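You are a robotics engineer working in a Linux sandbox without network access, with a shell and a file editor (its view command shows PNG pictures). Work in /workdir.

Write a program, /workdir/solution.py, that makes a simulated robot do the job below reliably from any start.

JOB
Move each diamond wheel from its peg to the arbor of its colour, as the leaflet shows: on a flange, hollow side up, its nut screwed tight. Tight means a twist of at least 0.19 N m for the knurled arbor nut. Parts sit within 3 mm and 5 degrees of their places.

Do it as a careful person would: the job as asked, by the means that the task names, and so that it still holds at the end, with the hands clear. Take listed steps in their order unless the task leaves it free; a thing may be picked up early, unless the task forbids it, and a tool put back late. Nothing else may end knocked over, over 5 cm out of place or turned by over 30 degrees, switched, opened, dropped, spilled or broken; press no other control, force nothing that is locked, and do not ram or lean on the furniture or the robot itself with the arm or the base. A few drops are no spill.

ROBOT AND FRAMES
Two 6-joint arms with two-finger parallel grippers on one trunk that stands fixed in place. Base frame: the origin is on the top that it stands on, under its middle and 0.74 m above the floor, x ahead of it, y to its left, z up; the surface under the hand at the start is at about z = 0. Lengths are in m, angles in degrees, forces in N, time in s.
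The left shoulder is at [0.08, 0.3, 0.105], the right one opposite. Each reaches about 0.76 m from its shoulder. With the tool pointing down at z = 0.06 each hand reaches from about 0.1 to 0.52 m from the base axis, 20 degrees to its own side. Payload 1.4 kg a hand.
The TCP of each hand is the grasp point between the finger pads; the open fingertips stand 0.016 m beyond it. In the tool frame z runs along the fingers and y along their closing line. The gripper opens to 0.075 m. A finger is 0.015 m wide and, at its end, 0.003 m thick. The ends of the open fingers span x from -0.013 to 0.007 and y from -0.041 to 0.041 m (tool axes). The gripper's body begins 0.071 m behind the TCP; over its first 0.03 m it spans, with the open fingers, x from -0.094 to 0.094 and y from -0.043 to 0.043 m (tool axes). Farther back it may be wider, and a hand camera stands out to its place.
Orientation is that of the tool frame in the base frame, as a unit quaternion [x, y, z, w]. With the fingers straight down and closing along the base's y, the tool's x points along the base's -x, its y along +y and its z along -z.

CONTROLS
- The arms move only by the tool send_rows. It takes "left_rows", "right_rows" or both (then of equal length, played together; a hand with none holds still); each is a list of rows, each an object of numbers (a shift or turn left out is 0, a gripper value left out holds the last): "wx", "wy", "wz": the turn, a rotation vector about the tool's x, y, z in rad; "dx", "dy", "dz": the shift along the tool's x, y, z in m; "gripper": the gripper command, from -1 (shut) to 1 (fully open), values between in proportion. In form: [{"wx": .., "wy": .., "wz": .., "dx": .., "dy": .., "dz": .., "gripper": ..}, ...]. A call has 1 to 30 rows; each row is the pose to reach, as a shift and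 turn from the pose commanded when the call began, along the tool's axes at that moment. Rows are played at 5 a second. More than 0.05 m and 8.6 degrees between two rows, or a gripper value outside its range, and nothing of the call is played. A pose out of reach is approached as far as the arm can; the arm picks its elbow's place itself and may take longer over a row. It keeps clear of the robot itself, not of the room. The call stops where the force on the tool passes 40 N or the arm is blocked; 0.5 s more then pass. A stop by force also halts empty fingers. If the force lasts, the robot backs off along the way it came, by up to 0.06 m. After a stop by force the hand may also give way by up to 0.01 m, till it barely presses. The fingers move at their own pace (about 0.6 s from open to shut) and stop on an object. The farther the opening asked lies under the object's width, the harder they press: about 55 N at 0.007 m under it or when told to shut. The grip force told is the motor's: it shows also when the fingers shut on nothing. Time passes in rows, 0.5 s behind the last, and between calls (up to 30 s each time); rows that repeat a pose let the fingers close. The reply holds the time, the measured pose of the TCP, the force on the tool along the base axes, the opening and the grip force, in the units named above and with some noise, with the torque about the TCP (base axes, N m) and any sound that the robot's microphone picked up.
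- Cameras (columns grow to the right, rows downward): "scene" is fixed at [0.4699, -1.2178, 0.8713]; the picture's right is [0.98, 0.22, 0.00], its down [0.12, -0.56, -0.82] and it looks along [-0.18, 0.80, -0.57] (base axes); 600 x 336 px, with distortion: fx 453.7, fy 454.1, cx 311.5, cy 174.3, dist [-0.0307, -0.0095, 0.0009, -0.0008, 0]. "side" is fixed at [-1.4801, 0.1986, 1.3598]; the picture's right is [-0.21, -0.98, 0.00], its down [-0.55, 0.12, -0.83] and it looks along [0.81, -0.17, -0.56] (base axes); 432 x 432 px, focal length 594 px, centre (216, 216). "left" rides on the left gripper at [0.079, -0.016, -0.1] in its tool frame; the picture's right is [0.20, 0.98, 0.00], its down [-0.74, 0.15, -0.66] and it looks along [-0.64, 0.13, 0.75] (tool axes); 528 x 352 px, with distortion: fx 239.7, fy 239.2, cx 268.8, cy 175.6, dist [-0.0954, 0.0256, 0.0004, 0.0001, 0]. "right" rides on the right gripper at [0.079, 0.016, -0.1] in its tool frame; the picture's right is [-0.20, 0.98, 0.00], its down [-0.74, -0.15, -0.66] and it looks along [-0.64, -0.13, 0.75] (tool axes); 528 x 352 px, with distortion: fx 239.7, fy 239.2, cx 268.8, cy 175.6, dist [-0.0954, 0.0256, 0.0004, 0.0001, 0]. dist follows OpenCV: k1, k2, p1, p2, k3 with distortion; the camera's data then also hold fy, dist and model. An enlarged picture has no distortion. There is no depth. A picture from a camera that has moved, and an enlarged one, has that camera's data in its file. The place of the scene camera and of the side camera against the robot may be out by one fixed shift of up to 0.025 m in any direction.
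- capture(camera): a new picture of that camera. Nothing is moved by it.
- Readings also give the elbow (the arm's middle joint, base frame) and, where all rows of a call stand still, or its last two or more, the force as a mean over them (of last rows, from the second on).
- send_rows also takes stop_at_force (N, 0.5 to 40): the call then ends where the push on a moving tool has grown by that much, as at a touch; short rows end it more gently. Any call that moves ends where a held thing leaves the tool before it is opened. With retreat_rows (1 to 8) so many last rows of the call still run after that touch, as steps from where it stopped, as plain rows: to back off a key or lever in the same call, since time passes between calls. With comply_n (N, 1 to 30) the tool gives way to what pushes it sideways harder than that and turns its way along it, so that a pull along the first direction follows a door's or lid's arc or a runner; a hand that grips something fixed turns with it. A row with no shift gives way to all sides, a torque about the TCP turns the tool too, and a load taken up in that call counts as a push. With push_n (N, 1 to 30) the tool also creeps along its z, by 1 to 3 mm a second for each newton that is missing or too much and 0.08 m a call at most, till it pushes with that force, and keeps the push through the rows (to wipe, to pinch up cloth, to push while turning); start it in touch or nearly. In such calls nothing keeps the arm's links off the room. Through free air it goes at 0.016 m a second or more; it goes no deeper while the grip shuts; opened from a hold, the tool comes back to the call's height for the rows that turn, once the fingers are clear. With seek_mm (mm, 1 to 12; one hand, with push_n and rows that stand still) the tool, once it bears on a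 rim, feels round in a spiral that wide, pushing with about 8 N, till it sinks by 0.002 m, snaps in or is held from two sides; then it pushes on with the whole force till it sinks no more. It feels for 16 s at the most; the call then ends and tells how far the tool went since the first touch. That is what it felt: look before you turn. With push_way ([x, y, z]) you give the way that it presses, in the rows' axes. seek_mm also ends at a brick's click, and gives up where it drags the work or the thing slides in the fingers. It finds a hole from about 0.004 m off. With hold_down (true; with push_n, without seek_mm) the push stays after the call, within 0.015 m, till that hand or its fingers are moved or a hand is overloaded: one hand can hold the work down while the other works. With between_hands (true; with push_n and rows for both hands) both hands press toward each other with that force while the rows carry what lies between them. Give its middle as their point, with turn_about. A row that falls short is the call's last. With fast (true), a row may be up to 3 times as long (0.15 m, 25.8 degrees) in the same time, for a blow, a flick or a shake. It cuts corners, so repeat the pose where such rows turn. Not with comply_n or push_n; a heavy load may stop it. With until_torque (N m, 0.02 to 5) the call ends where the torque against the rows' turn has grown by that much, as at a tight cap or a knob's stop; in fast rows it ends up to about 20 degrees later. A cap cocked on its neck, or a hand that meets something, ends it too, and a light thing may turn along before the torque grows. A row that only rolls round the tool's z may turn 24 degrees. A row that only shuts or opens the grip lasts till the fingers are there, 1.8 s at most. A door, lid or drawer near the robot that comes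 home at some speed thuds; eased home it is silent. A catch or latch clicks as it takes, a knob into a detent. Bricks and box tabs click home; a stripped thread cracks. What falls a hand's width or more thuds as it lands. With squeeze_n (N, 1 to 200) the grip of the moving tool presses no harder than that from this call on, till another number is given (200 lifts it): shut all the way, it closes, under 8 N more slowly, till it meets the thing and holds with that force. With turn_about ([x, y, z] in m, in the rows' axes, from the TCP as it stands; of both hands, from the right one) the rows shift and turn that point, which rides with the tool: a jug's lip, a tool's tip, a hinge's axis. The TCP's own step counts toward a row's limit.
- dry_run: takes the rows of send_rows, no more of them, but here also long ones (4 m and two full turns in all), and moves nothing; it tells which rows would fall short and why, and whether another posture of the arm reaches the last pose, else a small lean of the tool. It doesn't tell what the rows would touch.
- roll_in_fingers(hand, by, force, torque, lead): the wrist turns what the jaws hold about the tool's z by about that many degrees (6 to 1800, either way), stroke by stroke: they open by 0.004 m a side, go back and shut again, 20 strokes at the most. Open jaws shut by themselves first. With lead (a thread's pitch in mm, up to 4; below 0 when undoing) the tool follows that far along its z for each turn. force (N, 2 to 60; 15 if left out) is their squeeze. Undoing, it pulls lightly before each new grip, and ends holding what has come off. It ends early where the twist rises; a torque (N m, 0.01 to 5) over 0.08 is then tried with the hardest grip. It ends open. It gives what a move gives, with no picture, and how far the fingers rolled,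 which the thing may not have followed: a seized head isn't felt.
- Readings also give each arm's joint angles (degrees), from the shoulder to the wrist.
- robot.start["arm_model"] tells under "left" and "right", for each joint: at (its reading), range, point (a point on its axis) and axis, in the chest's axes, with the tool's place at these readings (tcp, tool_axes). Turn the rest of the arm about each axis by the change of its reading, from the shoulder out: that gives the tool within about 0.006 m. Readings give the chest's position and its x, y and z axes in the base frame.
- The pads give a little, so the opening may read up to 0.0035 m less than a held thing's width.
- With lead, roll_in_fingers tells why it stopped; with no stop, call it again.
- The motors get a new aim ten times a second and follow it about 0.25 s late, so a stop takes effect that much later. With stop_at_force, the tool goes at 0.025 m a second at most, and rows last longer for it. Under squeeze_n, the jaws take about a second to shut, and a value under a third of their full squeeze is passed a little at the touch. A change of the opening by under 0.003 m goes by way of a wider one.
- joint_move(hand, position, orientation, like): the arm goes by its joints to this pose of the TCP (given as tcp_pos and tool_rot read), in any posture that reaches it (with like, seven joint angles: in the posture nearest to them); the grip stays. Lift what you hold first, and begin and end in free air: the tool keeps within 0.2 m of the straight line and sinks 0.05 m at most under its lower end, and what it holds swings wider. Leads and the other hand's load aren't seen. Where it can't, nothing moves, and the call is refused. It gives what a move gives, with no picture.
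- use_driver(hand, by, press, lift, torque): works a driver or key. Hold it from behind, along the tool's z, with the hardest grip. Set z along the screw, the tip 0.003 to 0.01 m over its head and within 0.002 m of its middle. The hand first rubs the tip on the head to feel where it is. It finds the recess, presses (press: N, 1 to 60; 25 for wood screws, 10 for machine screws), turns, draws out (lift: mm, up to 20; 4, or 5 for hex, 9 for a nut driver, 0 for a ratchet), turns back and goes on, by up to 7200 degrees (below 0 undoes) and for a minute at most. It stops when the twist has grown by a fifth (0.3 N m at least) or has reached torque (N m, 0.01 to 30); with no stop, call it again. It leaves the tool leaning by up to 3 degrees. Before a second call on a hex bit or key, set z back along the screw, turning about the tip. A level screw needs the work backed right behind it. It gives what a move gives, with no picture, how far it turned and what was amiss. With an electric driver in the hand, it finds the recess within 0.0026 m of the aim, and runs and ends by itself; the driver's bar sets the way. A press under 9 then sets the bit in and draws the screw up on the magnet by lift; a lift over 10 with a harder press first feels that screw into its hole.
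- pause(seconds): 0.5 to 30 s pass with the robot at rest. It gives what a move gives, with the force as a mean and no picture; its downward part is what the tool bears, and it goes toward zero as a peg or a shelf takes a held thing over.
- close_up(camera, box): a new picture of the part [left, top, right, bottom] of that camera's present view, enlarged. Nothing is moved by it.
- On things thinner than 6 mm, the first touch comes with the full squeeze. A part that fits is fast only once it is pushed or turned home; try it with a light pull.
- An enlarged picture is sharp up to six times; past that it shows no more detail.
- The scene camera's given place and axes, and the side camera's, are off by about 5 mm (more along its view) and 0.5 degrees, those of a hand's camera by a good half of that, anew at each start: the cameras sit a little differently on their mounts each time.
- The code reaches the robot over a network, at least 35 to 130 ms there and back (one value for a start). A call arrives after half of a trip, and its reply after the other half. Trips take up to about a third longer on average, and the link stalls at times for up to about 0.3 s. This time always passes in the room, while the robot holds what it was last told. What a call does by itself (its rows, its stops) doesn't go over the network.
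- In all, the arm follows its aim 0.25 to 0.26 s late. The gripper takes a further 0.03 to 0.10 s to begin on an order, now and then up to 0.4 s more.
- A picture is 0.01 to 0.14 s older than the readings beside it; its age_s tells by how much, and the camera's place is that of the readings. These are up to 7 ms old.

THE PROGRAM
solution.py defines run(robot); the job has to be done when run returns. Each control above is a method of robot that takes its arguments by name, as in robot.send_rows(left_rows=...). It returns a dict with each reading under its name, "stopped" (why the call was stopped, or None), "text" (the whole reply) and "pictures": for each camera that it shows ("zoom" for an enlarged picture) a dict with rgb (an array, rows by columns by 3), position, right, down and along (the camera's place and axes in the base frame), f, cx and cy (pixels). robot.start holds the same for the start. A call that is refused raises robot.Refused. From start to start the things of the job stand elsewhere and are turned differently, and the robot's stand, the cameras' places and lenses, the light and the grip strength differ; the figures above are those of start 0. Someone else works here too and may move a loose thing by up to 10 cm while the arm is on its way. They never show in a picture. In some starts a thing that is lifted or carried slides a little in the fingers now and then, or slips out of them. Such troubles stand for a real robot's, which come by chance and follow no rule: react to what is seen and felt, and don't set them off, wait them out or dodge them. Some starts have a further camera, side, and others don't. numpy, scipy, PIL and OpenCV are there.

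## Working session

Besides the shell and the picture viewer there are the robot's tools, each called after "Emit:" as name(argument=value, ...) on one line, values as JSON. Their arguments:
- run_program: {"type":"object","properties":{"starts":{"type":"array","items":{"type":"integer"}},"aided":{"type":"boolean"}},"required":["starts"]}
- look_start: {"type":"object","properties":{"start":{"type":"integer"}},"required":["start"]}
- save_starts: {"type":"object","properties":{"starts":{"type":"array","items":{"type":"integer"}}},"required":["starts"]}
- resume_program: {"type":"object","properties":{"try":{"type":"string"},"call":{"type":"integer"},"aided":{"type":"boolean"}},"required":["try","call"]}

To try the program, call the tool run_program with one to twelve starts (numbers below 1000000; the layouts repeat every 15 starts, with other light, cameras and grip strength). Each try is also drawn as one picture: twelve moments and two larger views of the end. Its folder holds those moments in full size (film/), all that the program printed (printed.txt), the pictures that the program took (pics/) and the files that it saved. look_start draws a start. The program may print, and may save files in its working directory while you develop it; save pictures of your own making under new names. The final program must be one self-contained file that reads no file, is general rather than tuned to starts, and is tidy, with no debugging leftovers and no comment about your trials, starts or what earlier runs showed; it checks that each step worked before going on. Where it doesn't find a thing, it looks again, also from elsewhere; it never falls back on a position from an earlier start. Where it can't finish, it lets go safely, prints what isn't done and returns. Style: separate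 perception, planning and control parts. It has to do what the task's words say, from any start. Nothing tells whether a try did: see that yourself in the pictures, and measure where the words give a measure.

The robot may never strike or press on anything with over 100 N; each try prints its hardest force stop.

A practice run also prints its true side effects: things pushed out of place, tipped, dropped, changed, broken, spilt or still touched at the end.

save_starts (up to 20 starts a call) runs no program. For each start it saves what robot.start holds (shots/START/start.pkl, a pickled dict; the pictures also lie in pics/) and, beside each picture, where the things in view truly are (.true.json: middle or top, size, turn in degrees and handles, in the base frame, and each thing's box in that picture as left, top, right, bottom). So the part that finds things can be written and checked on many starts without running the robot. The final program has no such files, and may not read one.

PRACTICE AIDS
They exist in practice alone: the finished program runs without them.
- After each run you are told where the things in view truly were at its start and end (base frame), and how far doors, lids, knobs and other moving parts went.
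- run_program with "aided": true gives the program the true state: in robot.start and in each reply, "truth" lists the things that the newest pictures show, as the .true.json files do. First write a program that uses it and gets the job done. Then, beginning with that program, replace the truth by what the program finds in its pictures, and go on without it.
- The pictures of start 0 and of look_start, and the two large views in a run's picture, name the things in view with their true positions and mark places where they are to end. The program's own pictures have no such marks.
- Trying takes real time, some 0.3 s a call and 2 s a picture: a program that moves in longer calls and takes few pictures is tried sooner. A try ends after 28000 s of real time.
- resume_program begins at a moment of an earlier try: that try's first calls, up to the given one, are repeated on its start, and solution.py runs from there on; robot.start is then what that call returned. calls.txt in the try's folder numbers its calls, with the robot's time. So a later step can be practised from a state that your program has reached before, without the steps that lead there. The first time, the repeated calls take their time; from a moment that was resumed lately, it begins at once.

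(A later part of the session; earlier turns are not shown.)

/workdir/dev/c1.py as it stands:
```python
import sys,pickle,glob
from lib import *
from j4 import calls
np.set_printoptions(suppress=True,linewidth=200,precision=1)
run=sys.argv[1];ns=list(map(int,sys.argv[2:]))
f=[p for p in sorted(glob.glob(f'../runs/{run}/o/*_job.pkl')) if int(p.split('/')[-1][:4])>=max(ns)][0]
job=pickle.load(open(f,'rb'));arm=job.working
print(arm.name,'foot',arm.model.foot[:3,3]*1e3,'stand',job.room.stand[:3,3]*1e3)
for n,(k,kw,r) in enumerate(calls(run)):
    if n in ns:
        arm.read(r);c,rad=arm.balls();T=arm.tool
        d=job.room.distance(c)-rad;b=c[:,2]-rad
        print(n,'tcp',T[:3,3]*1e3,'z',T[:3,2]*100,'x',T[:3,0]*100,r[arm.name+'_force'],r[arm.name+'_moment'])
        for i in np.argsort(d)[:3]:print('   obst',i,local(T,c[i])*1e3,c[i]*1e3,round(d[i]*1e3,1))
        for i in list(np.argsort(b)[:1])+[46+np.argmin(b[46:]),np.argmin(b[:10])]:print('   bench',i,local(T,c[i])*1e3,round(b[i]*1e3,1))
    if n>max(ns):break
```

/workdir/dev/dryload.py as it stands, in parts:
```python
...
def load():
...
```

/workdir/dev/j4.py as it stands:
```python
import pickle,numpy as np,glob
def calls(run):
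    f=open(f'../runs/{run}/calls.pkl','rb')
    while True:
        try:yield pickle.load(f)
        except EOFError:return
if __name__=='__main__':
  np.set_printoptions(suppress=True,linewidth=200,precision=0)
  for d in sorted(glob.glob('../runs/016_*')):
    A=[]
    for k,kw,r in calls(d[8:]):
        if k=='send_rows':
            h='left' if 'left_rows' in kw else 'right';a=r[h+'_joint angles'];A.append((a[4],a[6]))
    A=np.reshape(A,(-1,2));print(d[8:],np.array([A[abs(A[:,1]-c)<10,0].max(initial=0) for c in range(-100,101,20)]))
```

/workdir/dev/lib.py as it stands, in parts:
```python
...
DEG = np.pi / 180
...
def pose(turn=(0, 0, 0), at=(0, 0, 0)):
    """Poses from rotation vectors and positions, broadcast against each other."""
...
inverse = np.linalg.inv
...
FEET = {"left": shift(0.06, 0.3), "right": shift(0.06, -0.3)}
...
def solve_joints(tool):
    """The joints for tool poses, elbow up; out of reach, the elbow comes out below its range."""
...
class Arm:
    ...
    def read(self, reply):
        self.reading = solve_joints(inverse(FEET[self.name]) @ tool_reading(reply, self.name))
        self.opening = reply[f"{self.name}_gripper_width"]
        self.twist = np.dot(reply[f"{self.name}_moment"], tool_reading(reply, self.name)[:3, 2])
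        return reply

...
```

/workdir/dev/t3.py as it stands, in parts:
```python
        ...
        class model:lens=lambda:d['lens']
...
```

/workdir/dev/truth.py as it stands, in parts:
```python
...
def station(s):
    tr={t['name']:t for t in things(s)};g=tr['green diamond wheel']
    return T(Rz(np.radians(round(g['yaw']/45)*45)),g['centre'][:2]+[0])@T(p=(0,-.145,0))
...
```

```bash
cd /workdir; for s in 46 47 48 50 51 53 56 59; do echo == $s; W=130 ./ev 020_start$s 30 2000 TWIST | grep -Ev "PLAN.*arbor 'right', [01][.,]" | cut -c1-120 | tr '\n' ';' | sed 's/;#[0-9]* TWIST/,/g' | tr ';' '\n'; done; W=170 ./lg 020_start47 222 232
```

```text
== 46
#33 SEARCH missing []
#96 PLAN flange [-258 304 0 ] -> green arbor 'left', 1.56, 0, 75, [ -5, 23, 94, 63, -0, -42], 
#117 PLAN flange [-258 304 0 ] -> green arbor 'left', 1.55, 0, 75, [ -5, 22, 96, 64, -1, -41], , 0.6947771809116967, 0.7729661395443644
#388 PLAN nut [270 120 0 ] -> green arbor 'right', 2, 30, 62, [ 5, 52, 43, 54, 8, 16], [-130, 0.8044965858782922
== 47
#32 SEARCH missing ['flange']
#35 SEARCH missing []
#106 PLAN flange [-408 2 0 ] -> green arbor 'left', 1.52, 0, 75, [-82, -11, 132, 59, -0, -22], 
#127 PLAN flange [-408 2 0 ] -> green arbor 'left', 1.51, 0, 75, [-82, -12, 133, 60, -1, -20], 
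#230 PRINT the fingers did not close on the green wheel., 0.7722556673502263, 0.7623710069411466, 0.813039748807536
== 48
#38 SEARCH missing ['nut', 'nut', 'flange', 'flange']
#46 SEARCH missing ['nut', 'nut', 'flange']
#51 SEARCH missing ['nut', 'nut']
#59 SEARCH missing ['nut']
#155 SEARCH missing []
#205 PLAN flange [-262 303 0 ] -> green arbor 'left', 1.83, -5, 75, [ -8, 6, 117, 57, 5, -90], 
#226 PLAN flange [-262 303 0 ] -> green arbor 'left', 1.81, -5, 75, [ -7, 6, 117, 56, 5, -86], 
#244 PRINT the left arm finds no free way., 0.6538919884133173, 0.741024116570928
#493 PLAN nut [300 141 0 ] -> green arbor 'right', 2.27, 30, 62, [ 0, 57, 35, 60, 2, -2], [-13, 0.6920928661848911
== 50
#31 SEARCH missing ['nut']
#54 SEARCH missing [], 0.7504918409652908, 0.6610259038343277, 0.7446210187992601
== 51
#33 SEARCH missing [], 0.7266850981310377, 0.8054285214138169
#344 PLAN nut [331 157 0 ] -> green arbor 'right', 2, 40, 62, [-2, 51, 51, 38, -2, -1], [ 20, 0.8127075944038187
== 53
#31 SEARCH missing ['nut', 'nut']
#41 SEARCH missing ['nut']
#61 SEARCH missing []
#132 PRINT the right arm was stopped: held thing left the tool
 the comman
#132  LOSE flange [-248 126 100] recover true-seen [ -66 37 -100] tilt 0 yaw 172.0, 0.7605898018759334, 0.7831164434948054
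#380 PLAN nut [269 252 0 ] -> green arbor 'right', 3.17, 40, 53, [ 9, 58, 37, 42, -3, -4], [ 1, 0.7513365827116139
== 56
#31 SEARCH missing []
#99 PLAN flange [-377 54 -0 ] -> red arbor 'left', 2, -5, 75, [-86, -11, 132, 63, 2, -19], [
#120 PLAN flange [-377 54 -0 ] -> red arbor 'left', 2, -5, 75, [-88, -12, 133, 63, 4, -17], 
#148  LOSE flange [-263 20 0] measure true-seen [-24 69 -0] tilt 0 yaw -54.0, 0.7788245243721434, 0.7590672997262757, 0.7783864014411557
== 59
#32 SEARCH missing ['nut', 'nut']
#57 SEARCH missing ['nut']
#108 SEARCH missing [], 0.7657750556458671
#369  LOSE nut [ 79 -102 0 ] measure true-seen [-54 -18 -0 ] tilt 0 yaw 55.0
#371 SEARCH missing ['nut']
#375 SEARCH missing [], 0.773208708566057, 0.7721419811990744
#222 t315  mv r [0. 0. 0. 1.9 0. 0. ] err [-0.1 0.1 -0.3 -1.7 -0. 0. ] [ 2.7 7.6 -0.5] F [-0.3, -0.4, -1.4] tw 0.01 w 24.3
#223 t317  mv r [0. 0. 0. 1.9 0. 0. ] err [ 0.1 -0.1 0.2 -2. 0.1 0.1] [ 1.9 7.8 -0.9] F [3.5, 1.2, -1.2] tw 0.0 w 24.3
#223 t317  trim None [2.5 8.2 3.2]
#224 t320  mv r [-0. -0.2 8.2 -5.2 0. 0.1] err [ 0. -0.2 -0.9 0.6 -0.1 -0.1] [-0.3 1.4 5. ] F [1.1, 0.3, 1.0] tw -0.02 w 24.3
#225 t322  mv r [0. 1.1 0. 0. 0. 0. ] err [-0. -0.9 0.4 0.1 -0.1 -0. ] [-0.1 -1.1 4.8] F [-7.4, -4.2, -1.9] tw 0.0 w 24.3
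#226 t324  mv r [0. 0.6 0. 0. 0. 0. ] err [ 0. -0.1 0. 0. -0. 0. ] [-0.3 -0.1 0.8] F [0.1, -0.1, 0.5] tw -0.02 w 24.3
#227 t326  mv r [ 0. 0. 0. -0.3 0. 0. ] err [ 0. 0.3 -0.3 -0.1 0.1 0. ] [ 0.3 1.3 -0.9] F [3.6, 2.0, 0.7] tw -0.05 w 24.3
#228 t328  mv r [0. 0. 0. 0.3 0. 0. ] err [ 0. -0.3 0.6 1.5 -0. -0.1] [-2.3 -7.8 1. ] F [-7.6, -4.9, -2.8] tw 0.0 w 24.3
#228 t328  trim None [-3.2 -7.9 1.1]
#229 t329  jaws 24.0 24.3
#230 t331  mv r [ 0. 1.4 -9.7 8.4 -0. 0. ] err [-0. 0.2 0.3 -5.7 -0.1 0. ] [ 6.4 21.6 -6.5] F [-5.2, -2.0, -4.2] tw -0.01 w 24.3
#230 t331 PRINT Setback: the fingers did not close on the green wheel.
#230 t331 STEP
#231 t334  mv r [ 0. 2. -7.9 5.9 0. 0. ] err [ 0. 0.8 -1. -8.2 0.2 -0.1] [11.2 35.7 -3.5] F [-4.0, -3.0, -5.2] tw 0.04 w 24.3
#231 t334 STEP wheel
#231 t334 PLAN red wheel [130. 145. 24.] -> red arbor ('right', (0.65), (0.0), (24.0), ([13., 46., 48., 79., 1., 71.]), ([ 0., 0., 42.])) 0.7s
#231 t334 == take
#232 t336  jaws 24.0 24.3
#232 t336  route 3 [13. 46. 48. 79. 1. 71.] 0.2s
```

```bash
cd /workdir && W=170 ./lg 020_start47 216 223; W=170 ./lg 020_start47 231 240 look;  W=200 ./lg 020_start48 240 262 "mv|trim|jaws"; cat src/15_kinematics.py
```

```text
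#216 t302  mv r [0. 0. 0. 1.6 0. 0. ] err [-0. -0.3 0.1 -1.8 0. -0. ] [2.2 7.2 0.8] F [-4.6, -2.4, -4.1] tw 0.02 w 24.3
#217 t304  mv r [0. 0. 0. 1.8 0. 0. ] err [-0. 0. -0.1 -1.7 -0.1 -0. ] [ 2.2 7.4 -0.5] F [-4.0, -1.2, -3.5] tw 0.02 w 24.3
#218 t306  mv r [0. 0. 0. 1.8 0. 0. ] err [ 0. 0.1 -0.1 -1.8 0. 0. ] [ 2.2 7.5 -0.9] F [-3.9, -1.9, -3.4] tw -0.02 w 24.3
#219 t309  mv r [0. 0. 0. 1.9 0. 0. ] err [ 0. -0.1 0.2 -2. 0.1 0. ] [ 2.1 7.5 -1. ] F [-3.8, -1.7, -3.5] tw 0.02 w 24.3
#220 t311  mv r [0. 0. 0. 1.9 0. 0. ] err [-0. -0.1 0. -1.9 -0. -0. ] [ 2.3 7.3 -0.8] F [-3.5, -2.1, -4.2] tw -0.0 w 24.3
#221 t313  mv r [0. 0. 0. 1.8 0. 0. ] err [-0. 0.1 -0.1 -1.8 -0. -0. ] [ 2.4 7.4 -0.9] F [-4.4, -1.5, -4.4] tw -0.04 w 24.3
#222 t315  mv r [0. 0. 0. 1.9 0. 0. ] err [-0.1 0.1 -0.3 -1.7 -0. 0. ] [ 2.7 7.6 -0.5] F [-0.3, -0.4, -1.4] tw 0.01 w 24.3
#223 t317  mv r [0. 0. 0. 1.9 0. 0. ] err [ 0.1 -0.1 0.2 -2. 0.1 0.1] [ 1.9 7.8 -0.9] F [3.5, 1.2, -1.2] tw 0.0 w 24.3
#223 t317  trim None [2.5 8.2 3.2]
#231 t334  mv r [ 0. 2. -7.9 5.9 0. 0. ] err [ 0. 0.8 -1. -8.2 0.2 -0.1] [11.2 35.7 -3.5] F [-4.0, -3.0, -5.2] tw 0.04 w 24.3
#231 t334 STEP wheel
#231 t334 PLAN red wheel [130. 145. 24.] -> red arbor ('right', (0.65), (0.0), (24.0), ([13., 46., 48., 79., 1., 71.]), ([ 0., 0., 42.])) 0.7s
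#231 t334 == take
#232 t336  jaws 24.0 24.3
#232 t336  route 3 [13. 46. 48. 79. 1. 71.] 0.2s
#234 t340  mv r [-15. -4.4 11. 4.7 0. 45.3] err [-0.1 0.4 0.1 -2.6 -0. -0.4] [ 6. 8.2 -4. ] F [-0.6, -0.6, -2.1] tw -0.02 w 24.3
#236 t340 MEASURE red wheel True 0.9 [130.1 145.7 23.9] moved [ 0.1 0.7 -0.1] lean 0.09 seat peg true-seen [ 0. -0.7 0.1] tilt 0 yaw -45.0
#237 t342  mv r [0. 0. 0. 2.2 0. 0. ] err [ 0. -0. -0.1 -2.4 -0.1 -0.2] [4.9 9.1 0.6] F [-7.9, -2.2, -3.4] tw 0.01 w 24.3
#238 t345  mv r [0. 0. 0. 2.5 0. 0. ] err [ 0.1 0.1 -0.4 -2.3 0.1 0.1] [5.3 9.4 0.5] F [6.4, 1.7, 1.5] tw -0.0 w 24.3
#239 t347  mv r [0. 0. 0. 2.6 0. 0. ] err [ 0. 0. -0. -2.5 -0.1 0. ] [ 5. 9.2 -0.3] F [2.6, 0.6, 0.3] tw -0.01 w 24.3
#240 t350  mv r [0. 0. 0. 2.5 0. 0. ] err [-0. -0.1 0.2 -2.6 0. 0.1] [ 5.4 8.7 -0.4] F [2.6, 0.5, 0.3] tw 0.02 w 24.3
#244 t220  look l True [ 0.19 -0.15 0.1 ] [-0.6 -0.1 -0. ] 0.2s
#244 t220 MEASURE flange True 0.84 [-282.1 21.6 -0.8] moved [-2.1 1.6 -0.8] lean 0.16 seat None true-seen [ 1.3 -0.4 0.8] tilt 0 yaw -80.0
#244 t220 STEP flange
#244 t220 PLAN flange [-282.1 21.6 -0.8] -> green arbor ('right', (0.02), (0.0), (75.0), ([78., 26., 92., 65., 2., -7.]), ([-130., 0., 28.])) 0.9s
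#244 t220  route None [90. 0. 42. 82. 0. 0.] 3.0s
#244 t220 PRINT Setback: the left arm finds no free way.
#244 t220 STEP
#245 t228 STEP flange
#245 t228 PLAN flange [-282.1 21.6 -0.8] -> green arbor ('right', (0.02), (0.0), (75.0), ([78., 26., 92., 65., 2., -7.]), ([-130., 0., 28.])) 0.9s
#245 t228  route 2 [-15. 0. 42. 82. 0. 0.] 0.1s
#247 t233 == take
#248 t234  route 3 [78. 26. 92. 65. 2. -7.] 0.7s
#253 t244  look r True [-0.1 0.28 0.1 ] [-0.3 0.1 -0. ] 0.2s
#253 t244 MEASURE flange True 0.89 [-281.8 21.9 0.1] moved [0.2 0.2 0.9] lean 0.26 seat None true-seen [ 1.1 -0.6 -0.1] tilt 0 yaw -80.0
#259 t257 == put
#259 t257  route 3 [ 50. 9. 101. 73. 2. 3.] 0.4s

# ------------------------------------------------------------------------- kinematics

# Each joint's axis and its place on the link before it.
JOINTS = ((2, (0, 0, 0)), (1, (0.02, 0, 0.105)), (1, (0, 0, 0.264)),
          (1, (-0.06, 0, 0.245)), (0, (0, 0, 0.074)), (2, (0, 0, 0)))
JOINT_LOW = np.array([-148, -88, 29, -88, -88, -118]) * DEG
JOINT_HIGH = np.array([148, 118, 175, 88, 88, 118]) * DEG
WRIST_TO_TOOL = shift(0.044, 0, 0.1663)
FEET = {"left": shift(0.06, 0.3), "right": shift(0.06, -0.3)}
MIDDLE_POSTURE = np.array([0, 25, 74, 81, 0, 0]) * DEG      # here the tool is close to where it is read
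FULL_OPENING = 75 * MM


def link_poses(joints):
    """The poses of five links and of the tool in the frame of the arm's foot."""
    steps = (hinge(axis, joints[..., i], at) for i, (axis, at) in enumerate(JOINTS))
    frames = list(itertools.accumulate(steps, np.matmul))
    return frames[:5] + [frames[5] @ WRIST_TO_TOOL]


def solve_joints(tool):
    """The joints for tool poses, elbow up; out of reach, the elbow comes out below its range."""
    wrist = (tool @ inverse(WRIST_TO_TOOL))[..., :3, 3]
    swing = np.arctan2(wrist[..., 1], wrist[..., 0])
    turned = hinge(2, -swing) @ tool
    pitch = np.arctan2(turned[..., 0, 2], turned[..., 2, 2]) % (2 * np.pi)
    side = -np.arcsin(np.clip(turned[..., 1, 2], -1, 1))
    rolled = hinge(0, -side) @ hinge(1, -pitch) @ turned
    shoulder, upper, fore, hand = (np.array(at) for _, at in JOINTS[1:5])
    out = length(wrist[..., :2]) - shoulder[0] - hand[2] * np.sin(pitch)
    up = wrist[..., 2] - shoulder[2] - hand[2] * np.cos(pitch)
    a, b = length(upper), length(fore)
    bend = np.arccos(np.clip((out ** 2 + up ** 2 - a ** 2 - b ** 2) / (2 * a * b), -1, 1))
    lift = np.arctan2(out, up) - np.arctan2(b * np.sin(bend), a + b * np.cos(bend))
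    elbow = bend - np.arctan2(fore[0], fore[2])
    roll = np.arctan2(rolled[..., 1, 0], rolled[..., 0, 0])
    return np.stack([swing, lift, elbow, pitch - lift - elbow, side, roll], -1)


def joint_room(joints):
    """How far the tightest joint is from the end of its range."""
    return np.minimum(joints - JOINT_LOW, JOINT_HIGH - joints).min(-1)


def tool_reading(reply, hand):
    return pose(Rotation.from_quat(reply[f"{hand}_tool_rot"]).as_rotvec(), reply[f"{hand}_tcp_pos"])
```

```bash
cd /workdir/dev && cat c4.py; cat ../src/40_calibration.py; python c4.py 020_start47 210 240; W=170 ../lg 020_start47 208 215 look
```

```text
import sys
from j4 import calls
run=sys.argv[1];a,b=map(int,sys.argv[2:4])
for n,(k,kw,r) in enumerate(calls(run)):
    if a<=n<=b and 'right_force' in r:print(n,k,r['right_joint angles'],r['right_force'],r['right_moment'],r['right_tcp_pos'])
    if n>b:break

# ------------------------------------------------- perception: where the arms truly are

class Calibration:
    """Where an arm's links truly are for what its motors read, learnt from its camera.

    The unknowns, six of each: the foot's pose, the joints' zeros, their play, their sag,
    and the camera's pose on the gripper.
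    """

    USUAL = np.r_[np.zeros(12), np.array((0.17, 0.04, 0.02, 0.06, 0.12, 0.08)) * DEG,
                  np.array((0, 0.27, 0.3, 0.7, 0.4, 0)) * DEG, np.zeros(6)]
    DOUBT = np.r_[np.array((0.6, 0.6, 1.5)) * DEG, np.array((18, 18, 9)) * MM,
                  np.array((0.2, 0.7, 0.7, 2.5, 2.5, 2.5)) * DEG, np.full(6, 0.08 * DEG),
                  np.full(6, 0.3 * DEG), np.full(3, 0.2 * DEG), np.full(3, 2 * MM)]
    UNMODELLED = spread(0.12 * DEG, 0.4 * MM)

    def __init__(self, foot, mount):
        self.foot, self.mount = foot, mount
        self.values, self.cov = self.USUAL.copy(), np.diag(self.DOUBT ** 2)
        self.sightings = []          # (motor readings, sense, evidence); no readings: a look at the fingers
        self.latest = np.eye(4)      # what the newest picture showed beyond the model

    @staticmethod
    def sag(joints):
        slopes = np.cumsum(joints[..., 1:4], -1)
        side = np.sin(joints[..., 4:5]) * np.cos(slopes[..., 2:])
        return np.concatenate([0 * side, np.sin(slopes - (0, 0.24, 0)), side, 0 * side], -1)

    def joints(self, reading, sense, values=None):
        """The joints behind their play; sense is the way that each motor last turned."""
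        return reading - (self.values if values is None else values)[..., 12:18] * sense

    def links(self, joints, values=None):
        foot = self.latest @ self.foot if values is None else self.foot
        values = self.values if values is None else values
        bent = joints + values[..., 6:12] + values[..., 18:24] * self.sag(joints)
        return [foot @ pose(values[..., :3], values[..., 3:6]) @ link for link in link_poses(bent)]

    def tool(self, joints):
        return self.links(joints)[-1]

    def lens(self, values=None):
        """The camera's pose in the tool's frame."""
        return nudge(self.mount, (self.values if values is None else values)[..., 24:])

    def joints_for(self, tool):
        bent = solve_joints(inverse(self.latest @ self.foot @ pose(self.values[:3], self.values[3:6])) @ tool)
        joints = bent - self.values[6:12]
        return joints - self.values[18:24] * self.sag(joints - self.values[18:24] * self.sag(joints))

    def cameras(self, reading, sense):
        """The camera's pose under the present unknowns, and its slopes along each of them."""
        values = self.values + np.vstack([np.zeros(30), 1e-5 * np.eye(30)])
        poses = self.lens(values)
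        if reading is not None:
            poses = self.links(self.joints(reading, sense, values), values)[-1] @ poses
        return poses[0], gap(poses[0], poses[1:]).T / 1e-5

    def expect(self, reading, sense):
        """The camera's pose and its covariance."""
        camera, slope = self.cameras(reading, sense)
        return camera, slope @ self.cov @ slope.T + self.UNMODELLED

    def learn(self, reading, sense, evidence):
        blur = inverse(np.eye(6) + evidence.information @ self.UNMODELLED)
        self.sightings.append((reading, sense, Evidence(evidence.camera, blur @ evidence.information, blur @ evidence.pull)))
        for _ in range(3 if len(self.sightings) < 16 else 1):
            information, pull = np.diag(self.DOUBT ** -2.0), (self.USUAL - self.values) / self.DOUBT ** 2
            for *motors, (seen, weight, push) in self.sightings:
                camera, slope = self.cameras(*motors)
                miss = gap(camera, seen)
                surprise = miss @ inverse(np.eye(6) + weight @ slope @ self.cov @ slope.T) @ weight @ miss
                trust = 1 / (1 + max(surprise, 0) / 25)
                information += trust * slope.T @ weight @ slope
                pull += trust * slope.T @ (weight @ miss + push)
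            self.cov = inverse(information)
            self.values = self.values + self.cov @ pull
        if reading is not None:
            self.latest = evidence.camera @ inverse(self.cameras(reading, sense)[0])
211 send_rows [3.6, 25.2, 0.0, 74.8, 72.2, 91.4, 1.2] [-3.8, -0.1, -2.5] [-0.04, 0.0, 0.01] [0.4326, -0.2794, 0.1167]
213 send_rows [28.3, 46.0, 0.0, 47.5, 77.5, 90.6, 25.3] [6.4, 3.6, 0.9] [0.08, -0.18, 0.03] [0.4537, -0.0688, 0.0894]
216 send_rows [28.3, 45.8, 0.0, 47.5, 77.3, 90.6, 25.3] [-4.6, -2.4, -4.1] [0.12, -0.27, -0.02] [0.4547, -0.0683, 0.0913]
217 send_rows [28.3, 45.8, 0.0, 47.4, 77.3, 90.6, 25.3] [-4.0, -1.2, -3.5] [0.12, -0.31, -0.02] [0.4549, -0.0683, 0.0918]
218 send_rows [28.3, 45.7, 0.0, 47.4, 77.3, 90.6, 25.3] [-3.9, -1.9, -3.4] [0.1, -0.28, 0.02] [0.455, -0.0682, 0.0919]
219 send_rows [28.3, 45.7, 0.0, 47.4, 77.3, 90.6, 25.3] [-3.8, -1.7, -3.5] [0.12, -0.29, -0.02] [0.455, -0.0681, 0.092]
220 send_rows [28.3, 45.7, 0.0, 47.5, 77.3, 90.6, 25.3] [-3.5, -2.1, -4.2] [0.12, -0.32, 0.0] [0.4549, -0.0683, 0.0922]
221 send_rows [28.2, 45.7, 0.0, 47.4, 77.3, 90.6, 25.3] [-4.4, -1.5, -4.4] [0.15, -0.32, 0.04] [0.4551, -0.0684, 0.0923]
222 send_rows [28.2, 45.8, 0.0, 47.2, 77.4, 90.6, 25.3] [-0.3, -0.4, -1.4] [0.11, -0.27, -0.01] [0.4555, -0.0687, 0.0928]
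223 send_rows [28.2, 45.8, 0.0, 47.1, 77.5, 90.6, 25.3] [3.5, 1.2, -1.2] [0.09, -0.28, -0.01] [0.4554, -0.0683, 0.093]
224 send_rows [28.3, 45.3, 0.0, 54.6, 72.6, 90.6, 25.3] [1.1, 0.3, 1.0] [0.05, -0.07, 0.02] [0.4489, -0.071, 0.0644]
225 send_rows [28.2, 45.5, 0.0, 54.9, 72.8, 90.5, 25.3] [-7.4, -4.2, -1.9] [0.06, -0.1, 0.0] [0.4474, -0.0721, 0.0615]
226 send_rows [28.3, 46.1, 0.0, 54.7, 73.0, 90.5, 25.3] [0.1, -0.1, 0.5] [0.01, -0.06, 0.02] [0.4466, -0.0722, 0.0574]
227 send_rows [28.3, 46.1, 0.0, 54.9, 72.2, 90.5, 25.3] [3.6, 2.0, 0.7] [0.02, -0.09, 0.05] [0.449, -0.0708, 0.0565]
228 send_rows [28.3, 46.0, 0.0, 55.2, 74.2, 90.5, 25.3] [-7.6, -4.9, -2.8] [0.0, 0.04, 0.0] [0.4406, -0.0753, 0.0567]
229 send_rows [28.3, 46.0, 0.0, 55.2, 74.2, 90.5, 25.3] [-9.1, -4.6, -2.6] [-0.01, 0.03, 0.04] [0.4408, -0.0753, 0.0567]
230 send_rows [28.3, 47.7, 0.0, 45.8, 76.9, 90.4, 25.3] [-5.2, -2.0, -4.2] [0.33, -0.59, 0.02] [0.4608, -0.0645, 0.0845]
231 send_rows [28.3, 50.3, 0.0, 37.1, 74.4, 90.6, 25.2] [-4.0, -3.0, -5.2] [0.47, -0.9, -0.03] [0.4943, -0.0472, 0.1039]
232 send_rows [28.3, 50.3, 0.0, 37.1, 74.4, 90.6, 25.2] [-4.0, -1.9, -5.2] [0.45, -0.9, 0.02] [0.4943, -0.0472, 0.104]
234 send_rows [13.2, 46.2, 0.0, 48.4, 76.4, 90.7, 70.3] [-0.6, -0.6, -2.1] [0.09, -0.33, 0.03] [0.521, -0.1515, 0.0885]
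237 send_rows [13.3, 46.1, 0.0, 48.1, 76.3, 90.6, 70.2] [-7.9, -2.2, -3.4] [0.06, -0.41, -0.01] [0.5221, -0.1506, 0.0896]
238 send_rows [13.3, 46.3, 0.0, 47.6, 76.5, 90.6, 70.3] [6.4, 1.7, 1.5] [0.05, -0.31, 0.0] [0.5225, -0.1501, 0.0905]
239 send_rows [13.4, 46.3, 0.0, 47.7, 76.5, 90.6, 70.3] [2.6, 0.6, 0.3] [0.07, -0.34, 0.01] [0.5221, -0.1496, 0.0905]
240 send_rows [13.4, 46.2, 0.0, 47.9, 76.4, 90.6, 70.3] [2.6, 0.5, 0.3] [0.07, -0.35, -0.02] [0.5219, -0.1498, 0.0904]
#208 t293  mv r [ 0. -0.2 -8.9 9. 0. 0. ] err [ 0. -0.6 0.7 0.3 -0. 0. ] [-2.8 -3. 1.1] F [-5.0, -1.0, -3.4] tw 0.04 w 18.2
#210 t293 MEASURE blue wheel True 0.81 [130.3 -0.3 42.2] moved [ 0.3 -0.3 0.2] lean 0.02 seat blue arbor true-seen [ 0.5 0.4 -0.2] tilt 0 yaw -73.0
#210 t293 STEP wheel
#210 t293 PLAN green wheel [ 0. 145. 24.] -> green arbor ('right', (0.52), (0.0), (24.0), ([28., 45., 49., 78., 1., 25.]), ([-130., 0., 42.])) 1.2s
#210 t293 == take
#211 t296  jaws 24.0 24.3
#211 t296  route 3 [28. 45. 49. 78. 1. 25.] 0.2s
#213 t300  mv r [ 24.6 20.2 -25.8 6.1 -0.7 24.2] err [ 0.1 0.7 -1.6 -0.7 -0. -0.1] [1.8 8.1 0.5] F [6.4, 3.6, 0.9] tw -0.03 w 24.3
#215 t300 MEASURE green wheel True 0.79 [ 0.1 146.1 24.2] moved [0.1 1.1 0.2] lean 0.03 seat peg true-seen [-0.1 -1.1 -0.2] tilt 0 yaw -45.0
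```

```bash
cd /workdir/dev && ls ../runs/020_start47/film; python - <<'E'
from j4 import calls
import numpy as np
for run in ['020_start47','020_start46','020_start50']:
    out=[]
    for n,(k,kw,r) in enumerate(calls(run)):
        if n==0:print([j['range'] for j in r['arm_model']['right']['joints']] if 'joints' in r['arm_model']['right'] else r['arm_model']['right'].keys())
        if not isinstance(r,str) and k=='send_rows' and 'right_force' in r and r['right_joint angles'][4]>77.8:
            j=r['right_joint angles'];out.append(f"{n}:{[round(j[i]) for i in (0,1,3,4,6)]} {np.hypot(*r['right_moment'][:2]):.2f}")
    print(run,'; '.join(out[::max(1,len(out)//22)]))
E
```

```text
00_0s.png
01_33s.png
02_69s.png
03_107s.png
04_154s.png
05_217s.png
06_335s.png
07_466s.png
08_611s.png
09_722s.png
10_847s.png
11_987s.png
dict_keys(['at', 'range', 'point', 'axis', 'slides', 'tcp', 'tool_axes'])
020_start47 38:[1, 24, 74, 81, 1] 0.02; 108:[-90, -1, 42, 82, 0] 0.10; 110:[-90, -1, 42, 82, 0] 0.07; 111:[-90, -1, 42, 82, 0] 0.12; 116:[-90, -1, 42, 82, 0] 0.05; 121:[-90, -1, 42, 82, 0] 0.06; 126:[-90, -1, 42, 82, 0] 0.08; 128:[-90, -1, 42, 82, 0] 0.06; 130:[-90, -1, 42, 82, 0] 0.04; 133:[-90, -1, 42, 82, 0] 0.06; 134:[-90, -1, 42, 82, 0] 0.08; 135:[-90, -1, 42, 82, 0] 0.07; 136:[-90, -1, 42, 82, 0] 0.06; 138:[-90, -1, 43, 82, 0] 0.11; 141:[-90, -1, 43, 82, 0] 0.09; 142:[-90, -1, 43, 82, 0] 0.04; 143:[-90, -1, 43, 82, 0] 0.09; 147:[-90, -1, 43, 82, 0] 0.04; 148:[-90, -1, 43, 82, 0] 0.06; 149:[-90, -1, 43, 82, 0] 0.08; 178:[45, 46, 46, 79, 20] 0.09; 181:[45, 46, 45, 79, 20] 0.26; 182:[45, 46, 46, 79, 20] 0.22; 183:[45, 46, 46, 79, 20] 0.20; 184:[45, 46, 46, 79, 20] 0.28; 185:[45, 46, 45, 79, 20] 0.22; 186:[45, 46, 45, 79, 20] 0.21; 187:[45, 46, 46, 79, 20] 0.28; 188:[45, 46, 47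, 79, 20] 0.26; 194:[45, 47, 47, 79, 20] 0.22; 453:[22, 31, 65, 78, 64] 0.11; 454:[43, 21, 84, 79, 39] 0.11; 461:[43, 21, 86, 78, 39] 0.04; 515:[-90, 0, 42, 83, 0] 0.12; 516:[-90, 0, 42, 83, 0] 0.11
dict_keys(['at', 'range', 'point', 'axis', 'slides', 'tcp', 'tool_axes'])
020_start46 24:[0, 26, 74, 81, 1] 0.03; 55:[7, 35, 64, 80, -1] 0.11; 69:[8, 33, 66, 78, -1] 0.02; 72:[8, 33, 66, 78, -1] 0.04; 74:[68, 51, 47, 79, 97] 0.01; 81:[68, 54, 44, 81, 97] 0.09; 98:[-90, -1, 41, 83, 0] 0.08; 100:[-90, -1, 42, 83, 0] 0.10; 101:[-90, -1, 42, 83, 0] 0.09; 106:[-90, -1, 42, 83, 0] 0.10; 111:[-90, -1, 42, 83, 0] 0.13; 116:[-90, -1, 42, 82, 0] 0.10; 118:[-90, -1, 42, 82, 0] 0.08; 120:[-90, -1, 42, 82, 0] 0.06; 123:[-90, -1, 42, 82, 0] 0.09; 124:[-90, -1, 42, 82, 0] 0.11; 125:[-90, -1, 42, 82, 0] 0.07; 126:[-90, -1, 42, 82, 0] 0.06; 127:[-90, -1, 42, 82, 0] 0.08; 129:[-90, -1, 42, 82, 0] 0.09; 130:[-90, -1, 42, 82, 0] 0.08; 133:[-90, -1, 42, 82, 0] 0.09; 134:[-90, -1, 42, 82, 0] 0.07; 135:[-90, -1, 42, 82, 0] 0.09; 139:[-90, -1, 42, 82, 0] 0.09; 140:[-90, -1, 42, 82, 0] 0.05; 141:[-90, -1, 42, 82, 0] 0.09; 167:[42, 40, 59, 79, 48] 0.07; 173:[42, 41, 58, 80, 48] 0.06; 175:[0, 31, 70, 79, 14] 0.05; 191:[25, 41, 58, 79, 54] 0.08; 197:[25, 42, 56, 81, 54] 0.05; 216:[12, 42, 56, 79, 101] 0.05; 225:[12, 43, 55, 80, 101] 0.07; 227:[20, 22, 83, 78, 3] 0.03; 243:[10, 49, 44, 79, 1] 0.04; 256:[10, 52, 42, 80, 1] 0.12; 315:[8, 35, 58, 85, -4] 0.05; 318:[8, 35, 58, 85, -4] 0.05; 466:[-36, 4, 58, 81, -2] 0.15; 467:[-90, -1, 42, 82, 0] 0.04; 468:[-90, -1, 42, 82, 0] 0.04
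dict_keys(['at', 'range', 'point', 'axis', 'slides', 'tcp', 'tool_axes'])
020_start50 49:[1, 26, 74, 81, 0] 0.03; 94:[9, 34, 65, 80, -3] 0.09; 97:[9, 34, 65, 80, -3] 0.04; 170:[43, 42, 54, 80, 39] 0.06; 179:[43, 43, 54, 80, 39] 0.06; 181:[3, 32, 68, 78, -1] 0.13; 196:[27, 42, 54, 80, 45] 0.04; 204:[27, 44, 53, 81, 45] 0.05; 222:[15, 52, 38, 80, 33] 0.09; 225:[15, 52, 38, 79, 33] 0.07; 228:[15, 55, 33, 82, 33] 0.06; 253:[3, 29, 69, 80, 51] 0.02; 256:[3, 29, 71, 78, 51] 0.05; 259:[3, 29, 71, 78, 51] 0.04; 260:[3, 29, 71, 78, 51] 0.04; 261:[3, 31, 71, 78, 51] 0.03; 309:[8, 33, 61, 82, 1] 0.11; 312:[8, 33, 61, 82, 1] 0.02; 314:[-7, 46, 52, 79, 86] 0.01; 317:[-7, 46, 51, 79, 86] 0.01; 323:[-7, 47, 50, 80, 87] 0.08; 475:[-35, 4, 59, 80, -1] 0.13; 476:[-90, -1, 42, 82, -1] 0.16
```

View /workdir/runs/020_start47/film.png

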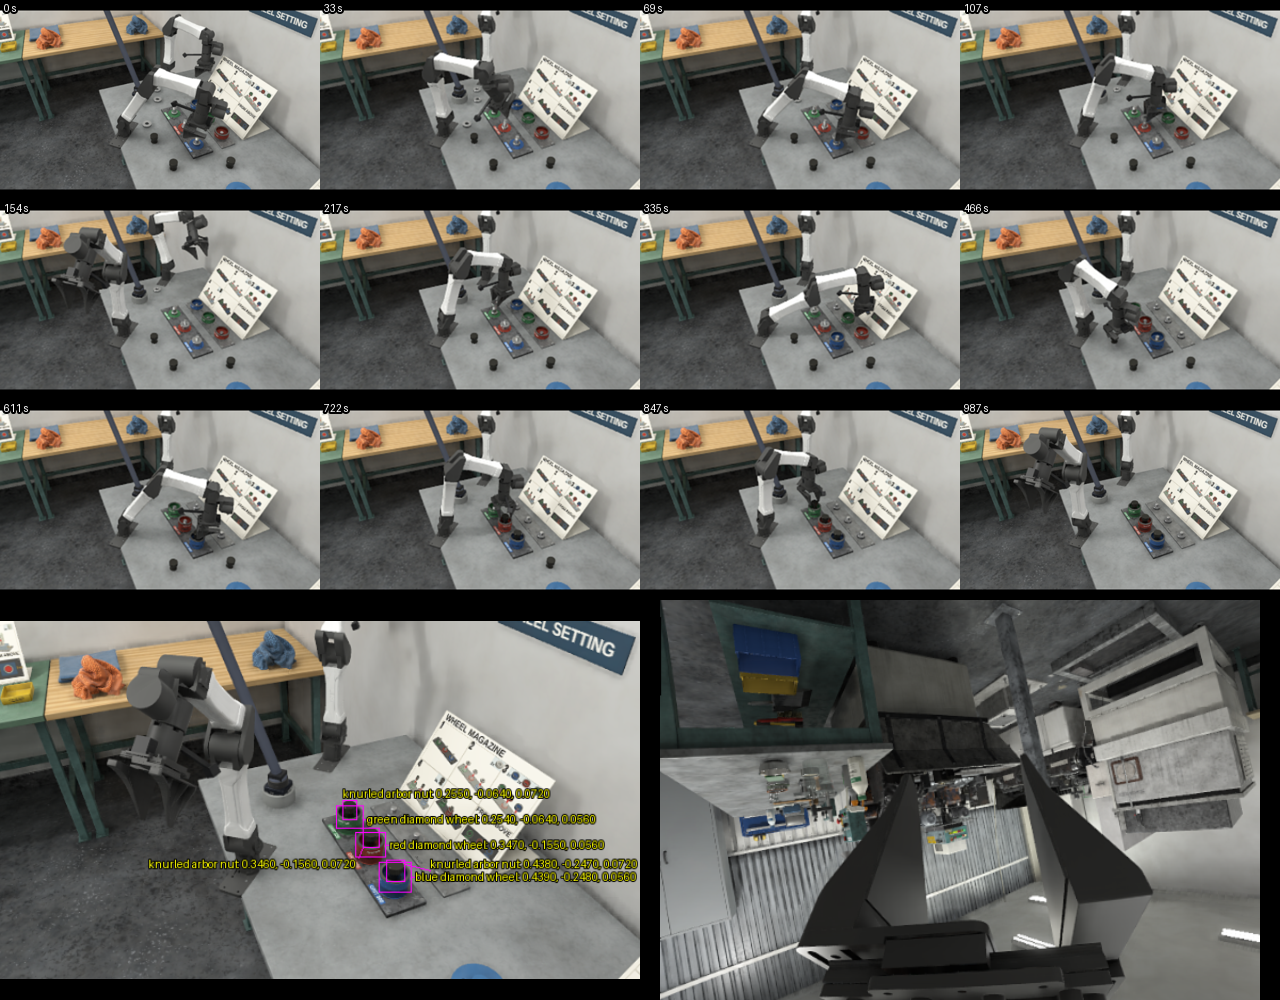

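```bash
cd /workdir/dev && python - <<'E'
import cv2,pickle
from lib import *
from j4 import calls
im=cv2.imread('../runs/020_start47/film/06_335s.png');print(im.shape)
h,w=im.shape[:2]
cv2.imwrite('v/a.png',cv2.resize(im[int(.15*h):int(.75*h),int(.45*w):int(.95*w)],None,fx=1000/(.5*w),fy=1000/(.5*w),interpolation=cv2.INTER_CUBIC))
job=pickle.load(open('../runs/020_start47/o/0231_job.pkl','rb'));arm=job.working
np.set_printoptions(suppress=True,precision=1,linewidth=200)
print(arm.model.values[:3]/DEG,arm.model.values[3:6]*1e3,arm.model.values[6:12]/DEG,arm.joints/DEG)
for run in ['020_start47','020_start46','020_start50','020_start48']:
  for n,(k,kw,r) in enumerate(calls(run)):
    print(r['arm_model']['right']['range']);break
import glob
for f in sorted(glob.glob('../runs/02*_start*'))+sorted(glob.glob('../runs/019_start*')):
    try:
        job=pickle.load(open(sorted(glob.glob(f+'/o/*_job.pkl'))[-1],'rb'));print(f[-9:],job.arms[0].model.values[6:12]/DEG)
    except Exception as e:print(e)
E
```

```text
(400, 640, 3)
[ 0.3 -0.1  0.3] [35.7 -9.  -6.3] [ 0.  -0.3  0.1  6.8 -0.5  3.1] [28.3 50.4 36.8 74.6  0.6 25.2]
[[-148.0, 173.0], [-88.0, 118.0], [0.0, 0.0], [2.0, 175.0], [-88.0, 88.0], [2.0, 178.0], [-118.0, 118.0]]
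[[-148.0, 173.0], [-88.0, 118.0], [0.0, 0.0], [2.0, 175.0], [-88.0, 88.0], [2.0, 178.0], [-118.0, 118.0]]
[[-148.0, 173.0], [-88.0, 118.0], [0.0, 0.0], [2.0, 175.0], [-88.0, 88.0], [2.0, 178.0], [-118.0, 118.0]]
[[-148.0, 173.0], [-88.0, 118.0], [0.0, 0.0], [2.0, 175.0], [-88.0, 88.0], [2.0, 178.0], [-118.0, 118.0]]
0_start46 [ 0.   0.6 -0.3  1.9  1.6  1.6]
0_start47 [ 0.  -0.3  0.2  6.7 -0.4  3. ]
0_start48 [-0.  -0.3 -0.4 -2.3 -1.4  2. ]
0_start50 [-0.   0.7  0.1  3.1 -1.1  4.3]
0_start51 [-0.   0.4 -0.  -0.8  0.8 -0.1]
0_start53 [-0.   0.3  0.3  2.5 -1.4 -0.6]
0_start56 [-0.   0.6  0.1  1.  -0.4  3.5]
0_start59 [-0.   0.4 -0.1  2.2  0.2 -0.8]
start1020 [-0.   0.6  0.   1.6 -2.8 -0.5]
start1021 [ 0.   0.8 -0.5  2.1  1.7  1.6]
start1022 [ 0.  -0.4  0.3  6.1 -0.6  2.9]
start1023 [-0.  -0.1 -0.2 -2.4 -1.4  2.2]
start1024 [ 0.   0.7 -0.6  2.1  1.3 -0.3]
start1025 [ 0.   0.9  0.   2.9 -1.   4.1]
start1026 [ 0.   0.2  0.1 -0.7  0.8 -0.1]
start1027 [-0.   1.2 -0.1  3.5 -1.2 -1.5]
start1028 [-0.   0.4 -0.1  2.9 -1.3 -0.6]
start1029 [-0.   0.7 -0.6 -0.5 -1.6 -0.7]
start1031 [ 0.   0.5 -0.   1.1 -0.4  3.7]
start1032 [-0.   0.6 -0.3  1.8 -1.1 -2.3]
```

View /workdir/dev/v/a.png

```text
The path /workdir/dev/v/a.png does not exist. Please provide a valid path.
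```

```bash
cd /workdir/dev && python - <<'E'
import cv2
im=cv2.imread('../runs/020_start47/film/06_335s.png')
h,w=im.shape[:2]
cv2.imwrite('../v/a.png',cv2.resize(im[int(.15*h):int(.75*h),int(.45*w):int(.95*w)],None,fx=2.6,fy=2.6,interpolation=cv2.INTER_CUBIC))
E
python c1.py 020_start47 181 218 230 231 238
```

```text
right foot [-107.8 -306.4    0. ] stand [-357.8 -135.4    0. ]
181 tcp [-99.7 138.6  93.8] z [ -1.    4.6 -99.9] x [-38.5 -92.2  -3.8] [-2.4, -2.6, -2.0] [0.13, -0.22, -0.02]
   obst 12 [ 4.3 13.5 13.3] [-113.9  140.4   80.7] 39.7
   obst 11 [ 0.  13.4 13.3] [-112.2  144.4   80.9] 40.1
   obst 10 [-4.  13.5 13.3] [-110.7  148.1   81. ] 40.6
   bench 30 [  4.3 -13.5  13.3] 77.8
   bench 46 [-86. -32. -72.] 148.1
   bench 0 [ 311.5 -153.2  -75.9] 105.5
218 tcp [ 24.2 128.8  87.7] z [  1.1   4.  -99.9] x [-70.2 -71.1  -3.6] [-3.9, -1.9, -3.4] [0.1, -0.28, 0.02]
   obst 30 [  4.3 -13.7  13.3] [ 31.  116.7  74. ] 20.2
   obst 29 [  0.  -13.7  13.3] [ 34.  119.8  74.2] 20.4
   obst 28 [ -4.  -13.7  13.3] [ 36.8 122.6  74.3] 20.7
   bench 30 [  4.3 -13.7  13.3] 71.8
   bench 46 [-86. -32. -72.] 142.1
   bench 0 [ 297.  -183.2  -80.4] 105.7
230 tcp [ 25.6 135.6  80.2] z [  0.9   4.4 -99.9] x [-70.2 -71.1  -3.8] [-5.2, -2.0, -4.2] [0.33, -0.59, 0.02]
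   obst 30 [  4.3 -13.7  13.3] [ 32.4 123.5  66.4] 12.1
   obst 29 [  0.  -13.7  13.3] [ 35.4 126.6  66.6] 12.4
   obst 28 [ -4.  -13.6  13.3] [ 38.2 129.4  66.7] 12.9
   bench 30 [  4.3 -13.7  13.3] 64.2
   bench 46 [-86. -32. -72.] 134.6
   bench 0 [ 300.9 -185.7  -87.6] 103.8
231 tcp [ 36.8 171.3  95.2] z [  5.4  18.1 -98.2] x [-69.7 -69.7 -16.7] [-4.0, -3.0, -5.2] [0.47, -0.9, -0.03]
   obst 30 [  4.3 -13.6  13.3] [ 44.2 161.2  80.2] 27.2
   obst 12 [ 4.3 13.7 13.3] [ 24.7 180.2  82.6] 28.5
   obst 29 [  0.  -13.7  13.3] [ 47.2 164.2  80.9] 29.3
   bench 30 [  4.3 -13.6  13.3] 78.0
   bench 52 [-28. -32. -94.] 156.3
   bench 0 [ 320.  -195.1 -126.8] 100.9
238 tcp [125.1 123.8  83.2] z [  2.2   3.5 -99.9] x [-96.8  25.1  -1.3] [6.4, 1.7, 1.5] [0.05, -0.31, 0.0]
   obst 12 [ 4.3 13.7 13.3] [124.6 138.6  70.4] 28.7
   obst 11 [-0.  13.7 13.3] [128.8 137.5  70.4] 28.7
   obst 10 [-4.  13.7 13.3] [132.7 136.5  70.5] 28.8
   bench 30 [  4.3 -13.7  13.3] 67.1
   bench 46 [-86. -32. -72.] 134.9
   bench 0 [  68.4 -372.2  -85.7] 105.2
```

View /workdir/v/a.png

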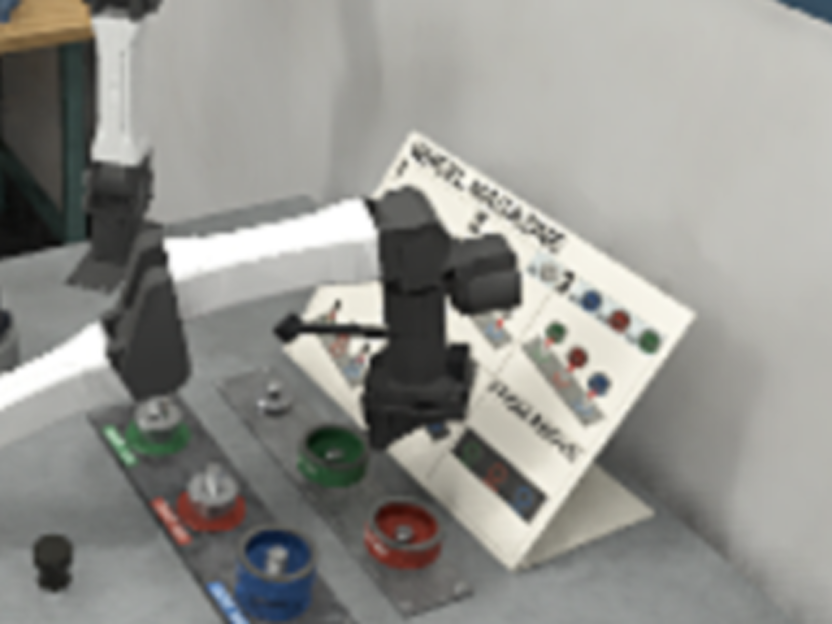

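```bash
cd /workdir/dev && python - <<'E'
import pickle,glob
from lib import *
from j4 import calls
import truth as TR
np.set_printoptions(suppress=True,precision=1,linewidth=200)
for run,ns in (('020_start47',[38,108,178,181,218,228,230,231,238,453,454,461]),('020_start50',[228,309]),('020_start46',[315])):
  job=pickle.load(open(sorted(glob.glob(f'../runs/{run}/o/*_job.pkl'))[-1],'rb'));arm=job.arms[0];S=TR.station(int(run[-2:]));arm.model.latest=np.eye(4)
  print(run,'foot in true base',(S@arm.model.foot@pose(arm.model.values[:3],arm.model.values[3:6]))[:3,3]*1e3,arm.model.values[18:24]/DEG)
  for n,(k,kw,r) in enumerate(calls(run)):
    if n in ns:
        arm.read(r);print(n,arm.reading/DEG,solve_joints(inverse(FEET['right'])@S@arm.tool)/DEG,round(np.hypot(*r['right_moment'][:2]),2),r['right_elbow'])
    if n>max(ns):break
E
```

```text
020_start47 foot in true base [  89.2 -304.3   -6.2] [0.  0.6 0.3 0.9 0.7 0. ]
38 [ 0.7 23.9 73.6 81.1 -1.   1.1] [ 0.2 31.  64.6 90.  -1.7  3.1] 0.02 [0.187, -0.298, 0.3459]
108 [-90.1  -1.   42.   82.1  -1.1   0.1] [-81.5  -1.8  46.   86.8   4.6   8.6] 0.1 [0.0601, -0.3151, 0.369]
178 [45.2 46.4 45.9 78.9  0.6 20.1] [42.7 53.6 34.1 90.4  0.  20.2] 0.09 [0.209, -0.1499, 0.2868]
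181 [45.2 46.  45.6 78.7 -0.  20.2] [42.6 53.3 33.8 90.3 -0.7 20.3] 0.26 [0.2082, -0.1509, 0.2881]
218 [28.3 45.8 47.2 77.4  0.5 25.2] [26.4 56.7 28.8 92.1 -0.2 26. ] 0.3 [0.244, -0.201, 0.2891]
228 [28.3 46.  55.2 74.2  0.5 25.2] [26.5 54.5 41.4 86.5 -0.  26. ] 0.04 [0.2448, -0.1999, 0.2879]
230 [28.3 47.7 45.7 76.9  0.4 25.2] [26.5 59.9 24.3 93.2 -0.4 26.1] 0.68 [0.2491, -0.1979, 0.2832]
231 [28.3 50.4 36.9 74.6  0.6 25.2] [26.5 63.5 13.8 91.9 -0.4 26.1] 1.02 [0.2561, -0.1939, 0.274]
238 [13.3 46.3 47.7 76.5  0.7 70.2] [12.2 60.7 22.3 94.6 -0.1 71.8] 0.31 [0.2649, -0.252, 0.2872]
453 [21.6 31.1 65.5 78.  -7.2 63.8] [19.8 38.1 55.8 88.  -7.7 64.6] 0.11 [0.206, -0.2421, 0.3311]
454 [42.8 21.5 83.4 79.5 -8.8 39.2] [39.5 25.5 78.9 87.2 -8.5 38.6] 0.11 [0.1449, -0.2211, 0.351]
461 [ 43.3  20.9  85.6  78.  -11.1  39.2] [ 39.9  24.9  81.3  85.7 -10.8  38.4] 0.04 [0.1431, -0.2219, 0.3522]
020_start50 foot in true base [  76.  -304.8   -3.6] [0.  0.4 0.3 0.8 0.6 0. ]
228 [14.9 54.8 32.5 81.8  6.7 32.7] [14.1 64.9 13.8 93.8  6.  36.1] 0.06 [0.2871, -0.2399, 0.2581]
309 [ 8.4 33.2 60.7 82.4  0.6  1.2] [ 7.6 36.6 55.9 87.1 -0.1  4.7] 0.11 [0.2231, -0.2761, 0.326]
020_start46 foot in true base [  70.  -298.5   -3.2] [0.  0.4 0.4 1.  0.5 0. ]
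315 [ 8.1 35.1 58.5 84.7 -1.7 -3.6] [ 8.6 37.2 55.4 87.5  0.2 -1.8] 0.05 [0.23, -0.2759, 0.3209]
```

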